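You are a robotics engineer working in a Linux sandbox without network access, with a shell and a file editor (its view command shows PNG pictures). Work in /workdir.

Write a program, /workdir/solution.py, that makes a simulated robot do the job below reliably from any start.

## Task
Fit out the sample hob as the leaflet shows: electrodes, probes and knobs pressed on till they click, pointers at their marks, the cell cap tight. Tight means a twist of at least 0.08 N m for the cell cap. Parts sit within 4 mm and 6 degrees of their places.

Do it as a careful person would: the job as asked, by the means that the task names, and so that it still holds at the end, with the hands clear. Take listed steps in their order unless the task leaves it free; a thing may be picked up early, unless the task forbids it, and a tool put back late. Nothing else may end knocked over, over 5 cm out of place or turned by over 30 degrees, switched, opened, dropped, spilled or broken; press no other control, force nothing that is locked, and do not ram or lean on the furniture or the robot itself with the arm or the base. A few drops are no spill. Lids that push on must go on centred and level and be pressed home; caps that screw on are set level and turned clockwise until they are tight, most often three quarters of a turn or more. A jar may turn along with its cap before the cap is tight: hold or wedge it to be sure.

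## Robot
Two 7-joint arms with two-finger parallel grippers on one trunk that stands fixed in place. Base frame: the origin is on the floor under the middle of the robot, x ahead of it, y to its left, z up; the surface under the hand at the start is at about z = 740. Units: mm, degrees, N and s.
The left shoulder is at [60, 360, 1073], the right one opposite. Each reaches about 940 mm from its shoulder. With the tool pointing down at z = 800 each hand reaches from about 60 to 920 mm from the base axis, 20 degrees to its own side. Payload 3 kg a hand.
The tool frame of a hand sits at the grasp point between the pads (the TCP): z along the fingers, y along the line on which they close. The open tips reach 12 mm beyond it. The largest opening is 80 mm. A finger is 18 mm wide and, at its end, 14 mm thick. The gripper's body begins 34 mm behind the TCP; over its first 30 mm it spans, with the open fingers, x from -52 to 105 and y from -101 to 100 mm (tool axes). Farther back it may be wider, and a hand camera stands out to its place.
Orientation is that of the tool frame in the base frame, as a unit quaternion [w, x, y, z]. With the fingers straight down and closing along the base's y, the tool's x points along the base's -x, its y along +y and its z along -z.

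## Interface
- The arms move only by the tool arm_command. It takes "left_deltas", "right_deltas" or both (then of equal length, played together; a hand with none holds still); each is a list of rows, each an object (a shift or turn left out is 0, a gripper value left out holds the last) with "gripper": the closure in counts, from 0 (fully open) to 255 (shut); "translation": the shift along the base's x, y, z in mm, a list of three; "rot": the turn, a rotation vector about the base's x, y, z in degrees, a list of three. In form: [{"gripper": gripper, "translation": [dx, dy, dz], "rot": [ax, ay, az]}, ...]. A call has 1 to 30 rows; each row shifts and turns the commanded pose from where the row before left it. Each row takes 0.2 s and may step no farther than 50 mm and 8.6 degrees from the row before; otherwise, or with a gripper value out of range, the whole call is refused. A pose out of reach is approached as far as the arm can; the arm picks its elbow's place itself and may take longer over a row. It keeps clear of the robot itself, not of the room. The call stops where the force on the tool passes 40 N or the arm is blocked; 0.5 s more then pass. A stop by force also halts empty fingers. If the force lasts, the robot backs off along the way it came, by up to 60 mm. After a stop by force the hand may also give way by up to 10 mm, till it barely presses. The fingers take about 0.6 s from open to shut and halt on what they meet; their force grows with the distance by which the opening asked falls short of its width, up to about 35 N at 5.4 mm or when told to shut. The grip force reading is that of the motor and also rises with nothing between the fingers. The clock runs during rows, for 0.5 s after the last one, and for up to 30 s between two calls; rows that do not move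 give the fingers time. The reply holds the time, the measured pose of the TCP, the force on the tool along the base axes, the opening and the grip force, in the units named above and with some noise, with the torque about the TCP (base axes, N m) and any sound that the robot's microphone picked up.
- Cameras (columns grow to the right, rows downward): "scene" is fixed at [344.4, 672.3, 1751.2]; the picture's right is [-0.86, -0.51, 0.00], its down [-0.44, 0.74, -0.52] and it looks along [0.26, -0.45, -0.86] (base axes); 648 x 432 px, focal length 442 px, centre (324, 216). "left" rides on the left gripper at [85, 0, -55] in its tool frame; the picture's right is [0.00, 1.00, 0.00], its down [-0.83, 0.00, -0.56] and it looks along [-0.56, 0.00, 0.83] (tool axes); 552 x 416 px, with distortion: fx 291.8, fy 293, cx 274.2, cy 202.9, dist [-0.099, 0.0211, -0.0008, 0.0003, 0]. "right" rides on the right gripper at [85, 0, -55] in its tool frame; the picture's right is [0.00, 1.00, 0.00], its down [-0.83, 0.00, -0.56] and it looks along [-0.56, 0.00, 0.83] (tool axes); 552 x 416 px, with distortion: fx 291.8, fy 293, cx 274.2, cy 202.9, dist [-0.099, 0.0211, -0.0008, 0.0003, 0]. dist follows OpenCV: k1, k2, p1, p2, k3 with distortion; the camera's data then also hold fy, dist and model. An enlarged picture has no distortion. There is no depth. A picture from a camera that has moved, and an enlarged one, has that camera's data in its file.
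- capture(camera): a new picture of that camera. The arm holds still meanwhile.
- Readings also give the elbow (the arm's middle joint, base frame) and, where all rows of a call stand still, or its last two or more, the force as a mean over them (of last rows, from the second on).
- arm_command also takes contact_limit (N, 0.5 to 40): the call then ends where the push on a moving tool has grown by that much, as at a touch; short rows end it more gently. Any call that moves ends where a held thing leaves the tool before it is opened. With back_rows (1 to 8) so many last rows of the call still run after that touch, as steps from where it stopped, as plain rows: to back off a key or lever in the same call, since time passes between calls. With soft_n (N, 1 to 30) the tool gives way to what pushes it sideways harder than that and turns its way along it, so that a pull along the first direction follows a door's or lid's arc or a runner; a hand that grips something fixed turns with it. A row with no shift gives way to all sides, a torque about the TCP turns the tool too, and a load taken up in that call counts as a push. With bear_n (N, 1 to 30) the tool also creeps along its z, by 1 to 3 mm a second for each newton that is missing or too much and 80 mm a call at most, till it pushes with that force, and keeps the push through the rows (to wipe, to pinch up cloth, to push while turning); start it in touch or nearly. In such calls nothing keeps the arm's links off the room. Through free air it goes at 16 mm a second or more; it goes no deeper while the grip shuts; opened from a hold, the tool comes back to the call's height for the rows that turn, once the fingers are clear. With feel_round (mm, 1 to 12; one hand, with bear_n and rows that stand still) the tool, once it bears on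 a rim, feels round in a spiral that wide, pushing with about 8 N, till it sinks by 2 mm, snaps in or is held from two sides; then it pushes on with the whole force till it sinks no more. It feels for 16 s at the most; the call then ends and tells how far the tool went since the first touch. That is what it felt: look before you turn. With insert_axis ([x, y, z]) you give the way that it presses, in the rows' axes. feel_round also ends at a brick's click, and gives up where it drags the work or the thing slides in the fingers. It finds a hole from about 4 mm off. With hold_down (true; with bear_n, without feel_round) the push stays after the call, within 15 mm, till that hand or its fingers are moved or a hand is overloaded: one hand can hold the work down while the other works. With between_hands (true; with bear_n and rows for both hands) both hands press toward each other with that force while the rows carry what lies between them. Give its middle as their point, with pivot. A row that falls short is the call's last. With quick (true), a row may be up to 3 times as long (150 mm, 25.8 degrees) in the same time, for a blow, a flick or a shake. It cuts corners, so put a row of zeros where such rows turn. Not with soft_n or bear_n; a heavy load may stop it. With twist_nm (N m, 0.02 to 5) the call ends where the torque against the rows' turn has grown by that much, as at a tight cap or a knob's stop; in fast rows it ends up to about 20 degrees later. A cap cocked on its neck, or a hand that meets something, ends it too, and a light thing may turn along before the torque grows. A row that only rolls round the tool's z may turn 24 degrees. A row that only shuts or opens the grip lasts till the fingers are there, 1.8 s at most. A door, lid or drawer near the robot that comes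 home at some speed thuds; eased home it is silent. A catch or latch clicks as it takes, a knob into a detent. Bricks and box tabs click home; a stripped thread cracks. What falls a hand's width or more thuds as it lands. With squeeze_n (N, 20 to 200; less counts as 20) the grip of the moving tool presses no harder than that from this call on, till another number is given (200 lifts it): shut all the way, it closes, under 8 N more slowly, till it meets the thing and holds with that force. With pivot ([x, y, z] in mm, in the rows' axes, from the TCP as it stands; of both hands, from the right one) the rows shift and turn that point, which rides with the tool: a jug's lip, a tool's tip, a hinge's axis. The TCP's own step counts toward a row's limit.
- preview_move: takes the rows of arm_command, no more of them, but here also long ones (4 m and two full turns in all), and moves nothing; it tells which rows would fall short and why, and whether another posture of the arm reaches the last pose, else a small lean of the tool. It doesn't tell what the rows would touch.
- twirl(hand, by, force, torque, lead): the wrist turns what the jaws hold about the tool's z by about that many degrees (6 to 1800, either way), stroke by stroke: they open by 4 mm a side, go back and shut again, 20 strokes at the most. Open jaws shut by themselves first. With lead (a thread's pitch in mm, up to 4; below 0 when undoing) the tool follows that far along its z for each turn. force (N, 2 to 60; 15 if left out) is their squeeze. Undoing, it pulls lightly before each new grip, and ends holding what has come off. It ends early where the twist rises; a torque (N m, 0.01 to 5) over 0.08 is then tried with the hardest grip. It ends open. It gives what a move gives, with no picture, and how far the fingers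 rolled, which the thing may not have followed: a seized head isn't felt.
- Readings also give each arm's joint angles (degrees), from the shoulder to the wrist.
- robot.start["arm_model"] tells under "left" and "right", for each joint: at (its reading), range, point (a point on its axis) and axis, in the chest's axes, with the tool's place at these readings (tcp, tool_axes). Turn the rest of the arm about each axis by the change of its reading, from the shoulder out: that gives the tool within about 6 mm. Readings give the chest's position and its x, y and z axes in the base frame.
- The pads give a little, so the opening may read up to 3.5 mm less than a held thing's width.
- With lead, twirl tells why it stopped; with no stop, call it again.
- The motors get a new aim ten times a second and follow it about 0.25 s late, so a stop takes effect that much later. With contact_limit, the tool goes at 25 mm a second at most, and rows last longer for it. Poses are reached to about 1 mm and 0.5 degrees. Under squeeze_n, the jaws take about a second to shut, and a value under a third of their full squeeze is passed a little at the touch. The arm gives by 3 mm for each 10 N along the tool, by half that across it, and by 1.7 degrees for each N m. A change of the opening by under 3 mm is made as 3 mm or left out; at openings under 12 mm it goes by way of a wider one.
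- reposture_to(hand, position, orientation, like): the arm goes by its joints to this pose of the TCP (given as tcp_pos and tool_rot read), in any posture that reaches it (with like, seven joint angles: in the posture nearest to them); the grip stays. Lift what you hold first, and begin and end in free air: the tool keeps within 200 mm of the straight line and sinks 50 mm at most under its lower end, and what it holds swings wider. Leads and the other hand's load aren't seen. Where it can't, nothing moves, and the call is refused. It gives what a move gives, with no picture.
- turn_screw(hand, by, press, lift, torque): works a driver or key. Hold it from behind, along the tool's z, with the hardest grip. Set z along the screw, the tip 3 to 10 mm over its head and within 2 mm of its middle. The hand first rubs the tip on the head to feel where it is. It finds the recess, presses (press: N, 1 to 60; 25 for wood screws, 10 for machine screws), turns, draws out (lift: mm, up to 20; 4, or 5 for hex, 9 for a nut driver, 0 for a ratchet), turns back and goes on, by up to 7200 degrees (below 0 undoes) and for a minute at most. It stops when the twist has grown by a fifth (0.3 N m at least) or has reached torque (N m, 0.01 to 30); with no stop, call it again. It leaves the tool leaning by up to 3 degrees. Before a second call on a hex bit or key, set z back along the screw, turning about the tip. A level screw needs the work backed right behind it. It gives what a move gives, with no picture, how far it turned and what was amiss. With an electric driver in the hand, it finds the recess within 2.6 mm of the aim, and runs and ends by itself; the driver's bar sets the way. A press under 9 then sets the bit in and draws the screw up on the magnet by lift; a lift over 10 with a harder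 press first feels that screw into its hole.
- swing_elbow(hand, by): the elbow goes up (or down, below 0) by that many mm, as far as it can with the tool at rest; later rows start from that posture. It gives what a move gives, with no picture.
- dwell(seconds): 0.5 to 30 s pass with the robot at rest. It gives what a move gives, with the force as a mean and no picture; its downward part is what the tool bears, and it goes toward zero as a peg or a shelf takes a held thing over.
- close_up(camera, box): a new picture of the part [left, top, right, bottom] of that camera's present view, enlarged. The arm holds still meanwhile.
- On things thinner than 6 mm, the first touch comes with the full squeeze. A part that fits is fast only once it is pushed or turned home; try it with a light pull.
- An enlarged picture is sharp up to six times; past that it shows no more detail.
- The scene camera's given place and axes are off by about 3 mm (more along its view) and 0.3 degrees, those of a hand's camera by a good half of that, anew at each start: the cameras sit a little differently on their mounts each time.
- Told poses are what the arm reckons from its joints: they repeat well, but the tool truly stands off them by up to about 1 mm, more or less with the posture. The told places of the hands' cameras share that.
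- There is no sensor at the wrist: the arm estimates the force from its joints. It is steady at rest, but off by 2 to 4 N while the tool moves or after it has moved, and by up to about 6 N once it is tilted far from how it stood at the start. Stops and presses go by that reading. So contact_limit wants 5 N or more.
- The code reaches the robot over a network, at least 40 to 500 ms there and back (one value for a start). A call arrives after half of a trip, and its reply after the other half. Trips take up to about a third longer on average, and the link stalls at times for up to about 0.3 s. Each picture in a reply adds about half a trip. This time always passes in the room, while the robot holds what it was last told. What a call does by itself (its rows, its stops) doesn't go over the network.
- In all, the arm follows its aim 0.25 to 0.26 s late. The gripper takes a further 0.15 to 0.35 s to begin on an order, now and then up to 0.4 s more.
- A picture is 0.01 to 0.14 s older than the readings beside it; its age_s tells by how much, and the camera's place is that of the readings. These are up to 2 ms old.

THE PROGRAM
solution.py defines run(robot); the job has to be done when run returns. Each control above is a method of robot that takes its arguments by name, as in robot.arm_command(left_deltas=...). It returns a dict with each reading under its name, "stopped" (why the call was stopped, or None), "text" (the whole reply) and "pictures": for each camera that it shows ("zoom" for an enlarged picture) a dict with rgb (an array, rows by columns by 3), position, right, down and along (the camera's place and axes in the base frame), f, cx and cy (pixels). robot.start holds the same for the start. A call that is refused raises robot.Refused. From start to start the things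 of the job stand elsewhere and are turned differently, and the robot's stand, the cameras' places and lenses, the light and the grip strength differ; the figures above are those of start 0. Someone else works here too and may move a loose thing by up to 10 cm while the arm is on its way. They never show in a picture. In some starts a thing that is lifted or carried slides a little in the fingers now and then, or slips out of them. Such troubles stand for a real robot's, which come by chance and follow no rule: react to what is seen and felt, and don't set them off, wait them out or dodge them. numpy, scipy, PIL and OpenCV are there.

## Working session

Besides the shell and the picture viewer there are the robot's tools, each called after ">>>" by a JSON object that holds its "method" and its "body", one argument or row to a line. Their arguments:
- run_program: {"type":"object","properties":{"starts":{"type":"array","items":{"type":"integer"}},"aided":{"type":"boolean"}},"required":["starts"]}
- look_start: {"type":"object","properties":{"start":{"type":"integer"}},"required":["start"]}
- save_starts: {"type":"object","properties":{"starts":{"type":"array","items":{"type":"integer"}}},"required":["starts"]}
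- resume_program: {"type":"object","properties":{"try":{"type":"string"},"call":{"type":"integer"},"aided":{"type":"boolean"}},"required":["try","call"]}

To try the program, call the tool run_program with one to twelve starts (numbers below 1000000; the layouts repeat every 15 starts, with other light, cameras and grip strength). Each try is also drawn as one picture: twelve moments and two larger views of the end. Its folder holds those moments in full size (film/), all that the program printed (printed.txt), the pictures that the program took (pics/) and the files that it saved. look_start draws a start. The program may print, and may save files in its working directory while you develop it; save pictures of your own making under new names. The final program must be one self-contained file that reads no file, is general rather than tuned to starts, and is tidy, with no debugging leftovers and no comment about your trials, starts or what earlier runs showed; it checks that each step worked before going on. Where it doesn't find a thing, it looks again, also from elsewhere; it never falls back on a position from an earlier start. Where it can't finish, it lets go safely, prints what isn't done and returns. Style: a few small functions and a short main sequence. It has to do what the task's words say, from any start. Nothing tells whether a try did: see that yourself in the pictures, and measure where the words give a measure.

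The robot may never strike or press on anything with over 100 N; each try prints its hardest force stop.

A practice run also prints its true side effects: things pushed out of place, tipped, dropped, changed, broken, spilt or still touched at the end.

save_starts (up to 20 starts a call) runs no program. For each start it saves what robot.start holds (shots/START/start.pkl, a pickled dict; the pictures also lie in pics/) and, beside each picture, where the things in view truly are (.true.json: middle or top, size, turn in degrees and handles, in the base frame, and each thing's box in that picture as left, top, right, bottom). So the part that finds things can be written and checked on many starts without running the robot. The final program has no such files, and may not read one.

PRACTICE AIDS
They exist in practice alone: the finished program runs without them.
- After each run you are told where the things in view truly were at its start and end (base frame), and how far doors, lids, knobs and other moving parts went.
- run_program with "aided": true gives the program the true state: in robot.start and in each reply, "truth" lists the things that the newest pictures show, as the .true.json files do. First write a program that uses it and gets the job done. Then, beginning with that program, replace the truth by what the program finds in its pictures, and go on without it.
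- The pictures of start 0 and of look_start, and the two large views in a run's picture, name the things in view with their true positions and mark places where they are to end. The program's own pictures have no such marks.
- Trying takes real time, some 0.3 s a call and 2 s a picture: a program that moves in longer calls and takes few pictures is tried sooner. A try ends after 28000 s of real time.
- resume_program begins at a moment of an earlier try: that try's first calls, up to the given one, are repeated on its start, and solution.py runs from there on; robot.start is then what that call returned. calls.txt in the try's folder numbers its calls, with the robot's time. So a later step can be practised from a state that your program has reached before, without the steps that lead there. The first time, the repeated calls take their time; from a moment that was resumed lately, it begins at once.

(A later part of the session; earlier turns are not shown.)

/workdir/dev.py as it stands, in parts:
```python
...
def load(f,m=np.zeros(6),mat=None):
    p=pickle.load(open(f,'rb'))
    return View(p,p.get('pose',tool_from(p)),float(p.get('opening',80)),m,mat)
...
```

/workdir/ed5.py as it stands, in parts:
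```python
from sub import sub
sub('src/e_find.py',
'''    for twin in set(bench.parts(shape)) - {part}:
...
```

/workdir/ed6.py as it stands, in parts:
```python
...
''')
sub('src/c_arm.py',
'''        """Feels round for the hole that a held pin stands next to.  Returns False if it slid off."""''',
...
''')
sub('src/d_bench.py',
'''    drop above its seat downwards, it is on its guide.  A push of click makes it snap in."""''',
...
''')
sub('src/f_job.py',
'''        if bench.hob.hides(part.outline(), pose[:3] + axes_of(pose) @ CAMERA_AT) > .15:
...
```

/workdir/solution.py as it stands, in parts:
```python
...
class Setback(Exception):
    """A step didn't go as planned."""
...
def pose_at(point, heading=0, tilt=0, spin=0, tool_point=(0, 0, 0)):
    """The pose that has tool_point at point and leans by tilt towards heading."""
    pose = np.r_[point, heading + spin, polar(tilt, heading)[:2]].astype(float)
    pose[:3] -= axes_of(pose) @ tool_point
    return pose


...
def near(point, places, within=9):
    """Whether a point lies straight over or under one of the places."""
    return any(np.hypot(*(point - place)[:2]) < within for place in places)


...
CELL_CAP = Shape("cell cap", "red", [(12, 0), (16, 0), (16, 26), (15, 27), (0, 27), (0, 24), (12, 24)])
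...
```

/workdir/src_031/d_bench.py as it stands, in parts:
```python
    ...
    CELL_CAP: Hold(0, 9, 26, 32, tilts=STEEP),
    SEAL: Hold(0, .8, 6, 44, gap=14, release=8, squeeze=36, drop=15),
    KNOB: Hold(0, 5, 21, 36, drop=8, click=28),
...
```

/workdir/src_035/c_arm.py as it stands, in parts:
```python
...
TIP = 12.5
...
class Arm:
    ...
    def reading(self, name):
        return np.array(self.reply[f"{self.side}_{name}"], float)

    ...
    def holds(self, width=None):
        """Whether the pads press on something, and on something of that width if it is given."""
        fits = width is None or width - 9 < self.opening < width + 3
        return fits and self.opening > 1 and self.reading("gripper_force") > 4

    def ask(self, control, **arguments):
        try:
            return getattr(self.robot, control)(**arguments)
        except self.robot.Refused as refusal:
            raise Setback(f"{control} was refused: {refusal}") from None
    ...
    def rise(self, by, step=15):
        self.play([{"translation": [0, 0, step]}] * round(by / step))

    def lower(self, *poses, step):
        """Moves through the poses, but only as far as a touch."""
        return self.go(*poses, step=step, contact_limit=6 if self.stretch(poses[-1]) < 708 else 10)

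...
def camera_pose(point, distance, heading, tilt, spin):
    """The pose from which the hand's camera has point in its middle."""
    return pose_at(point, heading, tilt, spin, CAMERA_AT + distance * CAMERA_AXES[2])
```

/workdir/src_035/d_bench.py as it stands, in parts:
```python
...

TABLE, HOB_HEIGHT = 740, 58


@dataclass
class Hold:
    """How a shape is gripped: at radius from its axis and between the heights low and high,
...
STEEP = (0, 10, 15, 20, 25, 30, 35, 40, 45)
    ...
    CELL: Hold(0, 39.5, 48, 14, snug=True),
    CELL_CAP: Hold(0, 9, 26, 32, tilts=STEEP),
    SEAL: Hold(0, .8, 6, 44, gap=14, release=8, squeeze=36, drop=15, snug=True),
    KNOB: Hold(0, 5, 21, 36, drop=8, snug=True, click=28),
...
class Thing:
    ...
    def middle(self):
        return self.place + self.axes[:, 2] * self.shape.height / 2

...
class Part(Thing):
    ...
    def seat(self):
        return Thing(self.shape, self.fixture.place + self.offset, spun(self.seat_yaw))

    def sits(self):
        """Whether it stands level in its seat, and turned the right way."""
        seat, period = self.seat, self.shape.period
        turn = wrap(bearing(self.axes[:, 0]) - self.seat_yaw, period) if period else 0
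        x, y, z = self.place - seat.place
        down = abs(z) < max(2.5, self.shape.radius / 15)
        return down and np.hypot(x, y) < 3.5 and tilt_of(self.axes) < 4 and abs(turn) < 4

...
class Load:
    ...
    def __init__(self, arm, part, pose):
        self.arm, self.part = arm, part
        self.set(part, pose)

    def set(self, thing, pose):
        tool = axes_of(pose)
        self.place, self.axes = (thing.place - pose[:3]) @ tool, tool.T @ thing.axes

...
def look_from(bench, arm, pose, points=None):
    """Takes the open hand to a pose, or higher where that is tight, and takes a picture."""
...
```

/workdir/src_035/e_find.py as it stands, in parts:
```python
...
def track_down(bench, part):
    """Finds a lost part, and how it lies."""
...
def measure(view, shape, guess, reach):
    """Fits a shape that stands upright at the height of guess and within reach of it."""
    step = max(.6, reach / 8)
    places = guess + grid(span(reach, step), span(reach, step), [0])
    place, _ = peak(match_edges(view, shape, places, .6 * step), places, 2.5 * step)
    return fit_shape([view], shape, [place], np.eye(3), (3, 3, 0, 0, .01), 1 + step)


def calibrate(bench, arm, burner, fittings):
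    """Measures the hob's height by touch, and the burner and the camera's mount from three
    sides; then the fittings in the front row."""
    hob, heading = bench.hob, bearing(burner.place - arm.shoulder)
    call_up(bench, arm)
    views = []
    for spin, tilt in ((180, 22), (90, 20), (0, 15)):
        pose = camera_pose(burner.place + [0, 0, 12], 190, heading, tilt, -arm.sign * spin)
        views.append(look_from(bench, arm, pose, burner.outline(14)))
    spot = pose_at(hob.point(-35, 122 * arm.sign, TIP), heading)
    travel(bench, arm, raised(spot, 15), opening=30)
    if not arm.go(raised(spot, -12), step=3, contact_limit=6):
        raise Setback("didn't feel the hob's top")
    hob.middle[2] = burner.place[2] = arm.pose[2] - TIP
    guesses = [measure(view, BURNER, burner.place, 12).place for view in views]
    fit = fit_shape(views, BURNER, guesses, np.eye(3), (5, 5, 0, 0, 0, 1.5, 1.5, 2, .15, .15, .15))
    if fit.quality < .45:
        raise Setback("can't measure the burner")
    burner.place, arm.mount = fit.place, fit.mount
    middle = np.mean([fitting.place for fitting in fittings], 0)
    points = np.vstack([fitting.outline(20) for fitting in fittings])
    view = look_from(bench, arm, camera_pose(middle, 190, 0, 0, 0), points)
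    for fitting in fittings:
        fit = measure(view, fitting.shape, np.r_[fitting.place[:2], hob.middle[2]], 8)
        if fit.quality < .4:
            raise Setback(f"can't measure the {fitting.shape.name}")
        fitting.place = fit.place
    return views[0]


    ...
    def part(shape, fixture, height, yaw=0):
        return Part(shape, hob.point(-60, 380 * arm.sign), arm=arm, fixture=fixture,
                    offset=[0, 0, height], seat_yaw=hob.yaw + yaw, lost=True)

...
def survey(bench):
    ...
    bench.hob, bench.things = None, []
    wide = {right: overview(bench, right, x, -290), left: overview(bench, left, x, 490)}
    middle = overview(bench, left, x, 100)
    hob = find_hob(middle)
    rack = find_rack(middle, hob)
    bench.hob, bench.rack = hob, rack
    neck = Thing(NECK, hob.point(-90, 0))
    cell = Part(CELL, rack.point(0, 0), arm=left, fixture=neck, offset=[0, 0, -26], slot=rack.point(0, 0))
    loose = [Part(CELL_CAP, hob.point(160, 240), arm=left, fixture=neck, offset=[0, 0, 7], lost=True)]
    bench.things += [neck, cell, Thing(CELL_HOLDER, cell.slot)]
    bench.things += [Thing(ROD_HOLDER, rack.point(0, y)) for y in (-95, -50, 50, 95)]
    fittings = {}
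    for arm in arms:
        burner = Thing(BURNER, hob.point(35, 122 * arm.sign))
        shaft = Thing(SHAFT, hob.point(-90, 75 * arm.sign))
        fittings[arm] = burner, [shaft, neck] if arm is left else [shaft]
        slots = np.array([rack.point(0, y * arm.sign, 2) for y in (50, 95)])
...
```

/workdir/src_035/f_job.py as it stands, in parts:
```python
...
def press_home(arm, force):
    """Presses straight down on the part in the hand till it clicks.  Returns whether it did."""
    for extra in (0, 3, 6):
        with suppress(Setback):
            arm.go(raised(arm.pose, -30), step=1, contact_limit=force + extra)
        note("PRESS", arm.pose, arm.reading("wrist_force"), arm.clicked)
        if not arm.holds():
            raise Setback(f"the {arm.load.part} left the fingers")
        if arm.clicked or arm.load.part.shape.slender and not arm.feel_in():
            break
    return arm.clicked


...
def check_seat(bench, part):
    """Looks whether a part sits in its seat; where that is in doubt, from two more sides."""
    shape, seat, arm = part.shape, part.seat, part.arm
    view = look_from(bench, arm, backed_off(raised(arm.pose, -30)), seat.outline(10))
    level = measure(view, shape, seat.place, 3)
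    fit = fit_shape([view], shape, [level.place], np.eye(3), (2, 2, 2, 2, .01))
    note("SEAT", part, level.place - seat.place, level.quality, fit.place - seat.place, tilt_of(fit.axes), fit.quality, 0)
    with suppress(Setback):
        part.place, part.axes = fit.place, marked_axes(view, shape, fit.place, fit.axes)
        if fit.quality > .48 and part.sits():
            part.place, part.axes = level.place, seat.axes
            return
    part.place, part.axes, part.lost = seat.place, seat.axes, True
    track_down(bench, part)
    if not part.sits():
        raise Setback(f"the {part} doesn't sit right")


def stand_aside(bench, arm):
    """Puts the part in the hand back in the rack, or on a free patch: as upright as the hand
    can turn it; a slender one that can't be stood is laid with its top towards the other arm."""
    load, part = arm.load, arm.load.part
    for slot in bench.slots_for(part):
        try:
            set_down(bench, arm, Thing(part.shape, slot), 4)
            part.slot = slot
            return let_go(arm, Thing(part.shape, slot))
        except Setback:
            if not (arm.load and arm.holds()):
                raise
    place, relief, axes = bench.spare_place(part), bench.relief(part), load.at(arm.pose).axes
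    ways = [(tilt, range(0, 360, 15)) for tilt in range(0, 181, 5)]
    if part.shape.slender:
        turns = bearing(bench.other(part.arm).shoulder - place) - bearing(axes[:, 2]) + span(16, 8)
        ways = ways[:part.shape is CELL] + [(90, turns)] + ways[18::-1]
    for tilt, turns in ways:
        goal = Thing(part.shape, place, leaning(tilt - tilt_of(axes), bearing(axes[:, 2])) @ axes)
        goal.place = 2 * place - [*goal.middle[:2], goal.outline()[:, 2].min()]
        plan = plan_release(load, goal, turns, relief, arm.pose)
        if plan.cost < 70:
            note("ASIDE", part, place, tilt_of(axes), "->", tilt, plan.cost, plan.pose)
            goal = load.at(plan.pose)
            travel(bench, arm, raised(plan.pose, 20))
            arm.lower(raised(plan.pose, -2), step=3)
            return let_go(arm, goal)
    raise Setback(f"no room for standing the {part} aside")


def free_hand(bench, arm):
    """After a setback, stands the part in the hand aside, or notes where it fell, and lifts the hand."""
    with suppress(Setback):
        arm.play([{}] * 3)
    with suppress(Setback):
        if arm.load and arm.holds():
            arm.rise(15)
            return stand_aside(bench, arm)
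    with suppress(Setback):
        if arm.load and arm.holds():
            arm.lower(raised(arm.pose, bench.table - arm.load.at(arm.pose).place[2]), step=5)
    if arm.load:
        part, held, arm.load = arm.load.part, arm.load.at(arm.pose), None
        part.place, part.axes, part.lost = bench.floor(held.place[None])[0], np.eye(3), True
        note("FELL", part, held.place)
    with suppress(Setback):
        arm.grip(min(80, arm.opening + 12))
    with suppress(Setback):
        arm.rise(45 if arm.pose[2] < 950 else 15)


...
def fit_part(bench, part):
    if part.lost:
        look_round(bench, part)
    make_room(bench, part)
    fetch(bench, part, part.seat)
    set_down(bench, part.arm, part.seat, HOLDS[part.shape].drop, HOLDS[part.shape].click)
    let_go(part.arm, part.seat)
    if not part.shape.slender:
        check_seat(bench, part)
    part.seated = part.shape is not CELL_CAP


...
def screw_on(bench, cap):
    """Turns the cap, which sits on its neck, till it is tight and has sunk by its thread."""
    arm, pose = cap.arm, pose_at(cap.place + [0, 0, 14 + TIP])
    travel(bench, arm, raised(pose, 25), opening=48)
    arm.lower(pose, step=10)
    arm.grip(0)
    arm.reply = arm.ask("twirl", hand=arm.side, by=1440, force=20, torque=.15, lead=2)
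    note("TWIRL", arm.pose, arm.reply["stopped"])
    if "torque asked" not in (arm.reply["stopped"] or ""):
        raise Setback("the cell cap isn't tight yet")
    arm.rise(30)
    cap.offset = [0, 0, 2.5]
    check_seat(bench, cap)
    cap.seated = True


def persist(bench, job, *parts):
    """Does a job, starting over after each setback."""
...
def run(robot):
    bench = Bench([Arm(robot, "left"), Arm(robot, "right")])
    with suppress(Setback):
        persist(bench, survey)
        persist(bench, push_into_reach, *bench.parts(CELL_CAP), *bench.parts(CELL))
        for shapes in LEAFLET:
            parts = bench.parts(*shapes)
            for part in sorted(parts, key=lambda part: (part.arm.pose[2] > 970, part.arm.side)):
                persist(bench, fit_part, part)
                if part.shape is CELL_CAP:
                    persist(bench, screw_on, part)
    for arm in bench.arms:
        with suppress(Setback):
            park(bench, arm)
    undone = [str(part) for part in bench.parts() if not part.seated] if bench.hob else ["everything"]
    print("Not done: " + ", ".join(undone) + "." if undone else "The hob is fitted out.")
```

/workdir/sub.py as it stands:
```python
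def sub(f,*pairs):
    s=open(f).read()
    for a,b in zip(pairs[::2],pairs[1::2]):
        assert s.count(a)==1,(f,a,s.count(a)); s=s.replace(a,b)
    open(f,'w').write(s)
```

```bash
cd /workdir; cat sub.py; cat > ed7.py <<'E'
from sub import sub
sub('src/c_arm.py', '''        return fits and self.opening > 1 and self.reading("gripper_force") > 4
''', '''        return fits and self.opening > 1 and self.reading("gripper_force") > 4

    def carries(self):
        """Whether the load is still between the pads, and not something thinner from under it."""
        return self.load and self.holds() and self.opening > self.load.width - 7
''')
sub('src/d_bench.py', '''        self.arm, self.part = arm, part
        self.set(part, pose)''', '''        self.arm, self.part, self.width = arm, part, arm.opening
        self.set(part, pose)''',
'CELL_CAP: Hold(0, 9, 26, 32, tilts=STEEP),', 'CELL_CAP: Hold(0, 9, 26, 32, tilts=STEEP, drop=2.5),',
'squeeze=36, drop=15, snug=True)', 'squeeze=36, drop=15)',
'''    def sits(self):
        """Whether it stands level in its seat, and turned the right way."""''', '''    def sits(self, within=3.5):
        """Whether it stands level in its seat, and turned the right way."""''',
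'np.hypot(x, y) < 3.5 and', 'np.hypot(x, y) < within and')
sub('src/e_find.py', '''    view = look_from(bench, arm, camera_pose(middle, 190, 0, 0, 0), points)
    for fitting in fittings:
        fit = measure(view, fitting.shape, np.r_[fitting.place[:2], hob.middle[2]], 8)
        if fit.quality < .4:
            raise Setback(f"can't measure the {fitting.shape.name}")
        fitting.place = fit.place
''', '''    pair = [look_from(bench, arm, camera_pose(middle, 190, 0, 0, spin), points) for spin in (0, 180)]
    for fitting in fittings:
        fits = [measure(view, fitting.shape, np.r_[fitting.place[:2], hob.middle[2]], 8) for view in pair]
        places = [fit.place for fit in fits if fit.quality > .4]
        if not places:
            raise Setback(f"can't measure the {fitting.shape.name}")
        fitting.place = np.mean(places, 0)
''', '''    sides; then the fittings in the front row."""''', '''    sides; then the fittings in the front row from two."""''')
sub('src/f_job.py', '''        if not arm.holds():
            raise Setback(f"the {arm.load.part} left''', '''        if not arm.carries():
            raise Setback(f"the {arm.load.part} left''',
'''            if not (arm.load and arm.holds()):''', '''            if not arm.carries():''',
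'''        if arm.load and arm.holds():
            arm.rise(15)''', '''        if arm.carries():
            arm.rise(15)''',
'''        if arm.load and arm.holds():
            arm.lower(''', '''        if arm.carries():
            arm.lower(''',
'if fit.quality > .48 and part.sits():', 'if fit.quality > .48 and part.sits(2 if shape.small else 3.5):',
'''    part.seated = part.shape is not CELL_CAP
''', '',
'''    """Turns the cap, which sits on its neck, till it is tight and has sunk by its thread."""
    arm, pose = cap.arm, pose_at(cap.place + [0, 0, 14 + TIP])
''', '''    """Sets the cap on its thread, and turns it till it is tight and has sunk by that thread."""
    cap.offset = CAP_LOOSE
    if cap.lost:
        track_down(bench, cap)
    sunk = near(cap.place, [cap.seat.place], 5) and cap.place[2] < cap.seat.place[2] - 1.5
    if not (sunk or cap.sits()):
        fit_part(bench, cap)
    arm, pose, cap.lost = cap.arm, pose_at(cap.place + [0, 0, 14 + TIP]), True
''',
'''    cap.offset = [0, 0, 2.5]
    check_seat(bench, cap)
    cap.seated = True
''', '''    cap.offset = CAP_TIGHT
    check_seat(bench, cap)
''',
'''                persist(bench, fit_part, part)
                if part.shape is CELL_CAP:
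                    persist(bench, screw_on, part)
''', '''                persist(bench, screw_on if part.shape is CELL_CAP else fit_part, part)
                part.seated = True
''')
sub('src/e_find.py', 'fixture=neck, offset=[0, 0, 7], lost=True)]', 'fixture=neck, offset=CAP_LOOSE, lost=True)]')
sub('src/d_bench.py', '''TABLE, HOB_HEIGHT = 740, 58
''', '''TABLE, HOB_HEIGHT = 740, 58
CAP_LOOSE, CAP_TIGHT = (0, 0, 7), (0, 0, 2.5)
''')
E
python ed7.py; ./build.sh; python -c "import solution"; awk 'length>110' solution.py | grep -v "note(" | head; cat mock.py | head -70
```

```text
def sub(f,*pairs):
    s=open(f).read()
    for a,b in zip(pairs[::2],pairs[1::2]):
        assert s.count(a)==1,(f,a,s.count(a)); s=s.replace(a,b)
    open(f,'w').write(s)
1582 solution.py
    print(f"{t:.0f}s c{STATE.get('c',0)} p{STATE['n']}", *[round(float(x), 2) if isinstance(x, (float, np.floating)) else x for x in a], file=LOG, flush=True)
            r = getattr(s.r, name)(**k); STATE["reply"] = r; STATE["t"] = r.get("time_s", STATE.get("t", 0)); STATE["c"] = STATE.get("c", 0) + 1
            if "time_s" in r and name not in ("capture", "close_up"): print(STATE["c"], round(r["time_s"]), name[:7], side, len(k.get(side + "_deltas", [])), k.get("contact_limit", ""), *[np.array(r[f"{side}_{x}"]) for x in ("tcp_pos", "wrist_force", "opening", "gripper_force")], np.round(r[side + "_joint angles"]).astype(int), "STOP" if r["stopped"] else "", file=CALLS, flush=True)
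    pickle.dump(dict(picture, pose=pose, opening=opening, mount=mount, mat=s.mat, truth=STATE["reply"].get("truth")), open(f"v{s.n}.pkl", "wb"))
    FITS.append(dict(views=[v.n for v in views], shape=shape.name, guess=np.mean(place,0), freedom=freedom, place=f.place, axes=f.axes, mount=f.mount, q=f.quality))
import pickle,json,sys,time,glob
src=''.join(open(f).read() for f in sorted(glob.glob('src/[a-f]_*.py')))
exec(src)
np.set_printoptions(precision=0,suppress=True,linewidth=200)
VERB=len(sys.argv)>1
def note(*a):
    if a[0] in('PLAN',): OUT.append(f"{a[1].shape.name.split()[-1]}{a[1].arm.side[0]} c{a[3]:.0f} t{np.hypot(*a[4][4:]):.0f} y{wrap(a[4][3]):.0f}")
    elif a[0] in ('SETBACK','CAP','ROOM','AWKWARD'): OUT.append(' '.join(str(round(x) if isinstance(x,float) and np.isfinite(x) else x) for x in a))
class Mock:
    def __init__(s,start):
        s.Refused=KeyError;s.start=start;s.st={k:v for k,v in start.items() if k!='pictures'};s.t=0;s.calls=0;s.width=0
        s.st['left_gripper_force']=s.st['right_gripper_force']=30
    def arm_command(s,**k):
        side='left' if 'left_deltas' in k else 'right';s.calls+=1;s.t+=.7
        for r in k[side+'_deltas']:
            t=np.array(r.get('translation',[0,0,0]));w=np.array(r.get('rot',[0,0,0]))
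            assert np.linalg.norm(t)<=50 and np.linalg.norm(w)<=8.6,(t,w)
            s.t+=max(.2,np.linalg.norm(t)/25 if 'contact_limit' in k else 0)+(1 if len(r)==1 else 0)
            s.st[side+'_tcp_pos']=np.array(s.st[side+'_tcp_pos'])+t
            R=Rotation.from_rotvec(w,degrees=True)*Rotation.from_quat(np.roll(s.st[side+'_tool_rot'],-1));s.st[side+'_tool_rot']=np.roll(R.as_quat(),1)
            if 'gripper' in r: s.st[side+'_opening']=max(s.width,80*(1-r['gripper']/255))
        return dict(s.st,stopped=None,text='snap')
    def twirl(s,**k): return dict(s.st,stopped='the twist at the wrist rose to the torque asked for',text='')
CAPS=[(944,345),(937,292),(950,295),(939,315),(939,380),(934,404),(940,393),(933,398),(944,413),(948,301),(937,300),(941,396),(938,284),(946,403),(955,429)]
NAMES={'centre cap':CENTRE_CAP,'drip pan':PAN,'burner crown':CROWN,'flame ring':RING,'pan support':SUPPORT,'knob seal':SEAL,'pointer knob':KNOB}
def survey(b):
    left,right=arms=b.arms
    b.hob,b.rack=Block(np.array([775,100,798.]),0,(125,215)),Block(np.array([588,100,744.]),0,(20,125))
    hob=b.hob;neck=Thing(NECK,hob.point(-90,0));c=np.array([588,100,744.])
    b.things+=[neck,Part(CELL,c,arm=left,fixture=neck,offset=[0,0,-26],slot=c),Part(CELL_CAP,np.r_[CAPS[S],740.],arm=left,fixture=neck,offset=[0,0,7])]
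    b.things+=[Thing(ROD_HOLDER if y else CELL_HOLDER,b.rack.point(0,y)) for y in (-95,-50,0,50,95)]
    T=json.load(open(f'shots/{S}/pics/000_scene.true.json'))['things']+[dict(name='pointer knob',centre=[600,-135,0],yaw=-80)]
    for arm in arms:
        burner=Thing(BURNER,hob.point(35,122*arm.sign));shaft=Thing(SHAFT,hob.point(-90,75*arm.sign));b.things+=[burner,shaft]
        for sh,y,x in ((PROBE,50,-21.5),(ELECTRODE,95,21.5)):
            p=np.array([588,100+y*arm.sign,746.]);b.things.append(Part(sh,p,arm=arm,fixture=burner,offset=[x,0,2],slot=p))
        for part in list_burner_parts(hob,arm,burner,shaft):
            t=[t for t in T if NAMES.get(t['name']) is part.shape and (t['centre'][1]-100)*arm.sign>0][0]
            part.place=np.r_[t['centre'][:2],740.];part.axes=spun(t['yaw']+90+part.seat_yaw);part.lost=False;b.things.append(part)
        park(b,arm)
    return b
Arm.look=lambda s,p=None:None
def locate(*a): pass
def measure_load(*a): return 1
def check_seat(*a): pass
_pu=pick_up
def pick_up(bench,arm,part,plan):
    R.width=HOLDS[part.shape].width;_pu(bench,arm,part,plan);R.width=0
def one(s):
    global S,OUT,R
    S=s;OUT=[];R=Mock(pickle.load(open(f'shots/{S}/start.pkl','rb')));t=time.time()
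    run(R)
    print(S,f'robot {R.t:.0f}s calls {R.calls} cpu {time.time()-t:.0f}s',' | '.join(o for o in OUT if VERB or o.startswith(('SET','ROOM','AWK')) or o[0].islower() and int(o.split()[1][1:])>22),flush=True)
from multiprocessing import Pool
with Pool(2) as p: p.map(one,list(map(int,sys.argv[1:])) if VERB else range(15),1)
```

```bash
cd /workdir; cat x_slip.py; cat build.sh
```

```text
NAMES = {'flame probe':'flame probe','electrode':'burner electrode','centre cap':'centre cap','drip pan':'drip pan','crown':'burner crown','flame ring':'flame ring','pan support':'pan support','cell':'igniter cell','cell cap':'cell cap','knob seal':'knob seal','knob':'pointer knob'}
DROPPED = set(); RNG = []
CHANCE = {PROBE: .35, ELECTRODE: .35, CELL: .6, CENTRE_CAP: .5, CELL_CAP: .6, KNOB: .5, SEAL: .25, RING: .2, CROWN: .25, PAN: .2, SUPPORT: .2}
ONLY = ()
def truth_of(part):
    T = [t for t in STATE["reply"].get("truth", []) if t["name"] == NAMES[part.shape.name]]
    return [(t["centre"], t["tilt"]) for t in T]
_set_down = set_down
def set_down(bench, arm, goal, *more):
    part = arm.load.part
    if not RNG: RNG.append(np.random.default_rng(int(abs(arm.robot.start["pictures"]["scene"]["position"][0]) * 100)))
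    if part not in DROPPED and np.linalg.norm(goal.place - part.seat.place) < 1:
        DROPPED.add(part)
        if RNG[0].random() < CHANCE[part.shape]:
            plan = plan_release(arm.load, part.seat, part.shape.turns(15), bench.relief(part), arm.pose)
            play, k = arm.play, int(RNG[0].integers(0, 5))
            def cut(rows, **g):
                rows = rows[:k + 3]; rows[min(k, len(rows) - 1)]["gripper"] = round(255 * (1 - min(80, arm.opening + 14) / 80)); return play(rows, **g)
            arm.play = cut
            with suppress(Setback): travel(bench, arm, raised(plan.pose, 55))
            del arm.play
            arm.play([{}] * 4)
            note("DROP", part, k)
            raise Setback("dropped on purpose")
    return _set_down(bench, arm, goal, *more)
_examine = examine
def examine(bench, part, middle):
    r = _examine(bench, part, middle); note("TRUTH", truth_of(part)); return r
def persist(bench, job, *parts):
    for tries_left in reversed(range(4)):
        try:
            job(bench, *parts)
            if parts and parts[0] in SLIPPED and job is fit_part: note("RESULT ok", *parts, 3 - tries_left)
            return
        except Setback as trouble:
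            note("SETBACK", *parts, trouble); bench.setbacks += 1
            if "purpose" in str(trouble): SLIPPED.add(parts[0])
            for arm in bench.arms: free_hand(bench, arm)
            if "can't find" in str(trouble): break
    note("RESULT FAILED", *parts)
    if parts[0].shape is CELL_CAP: globals()["screw_on"] = lambda *a: None
    parts[0].seated = True
SLIPPED = set()
#!/bin/bash
cd /workdir
if [ "$1" = final ]; then cat src/[a-f]_*.py | grep -v '^ *note(' > solution.py
elif [ -n "$1" ]; then (cat src/[a-f]_*.py; sed "/^#EXP/r $1" src/z_dev.py) > solution.py
else cat src/[a-f]_*.py src/z_dev.py > solution.py; fi
python -m py_compile solution.py && wc -l solution.py
```

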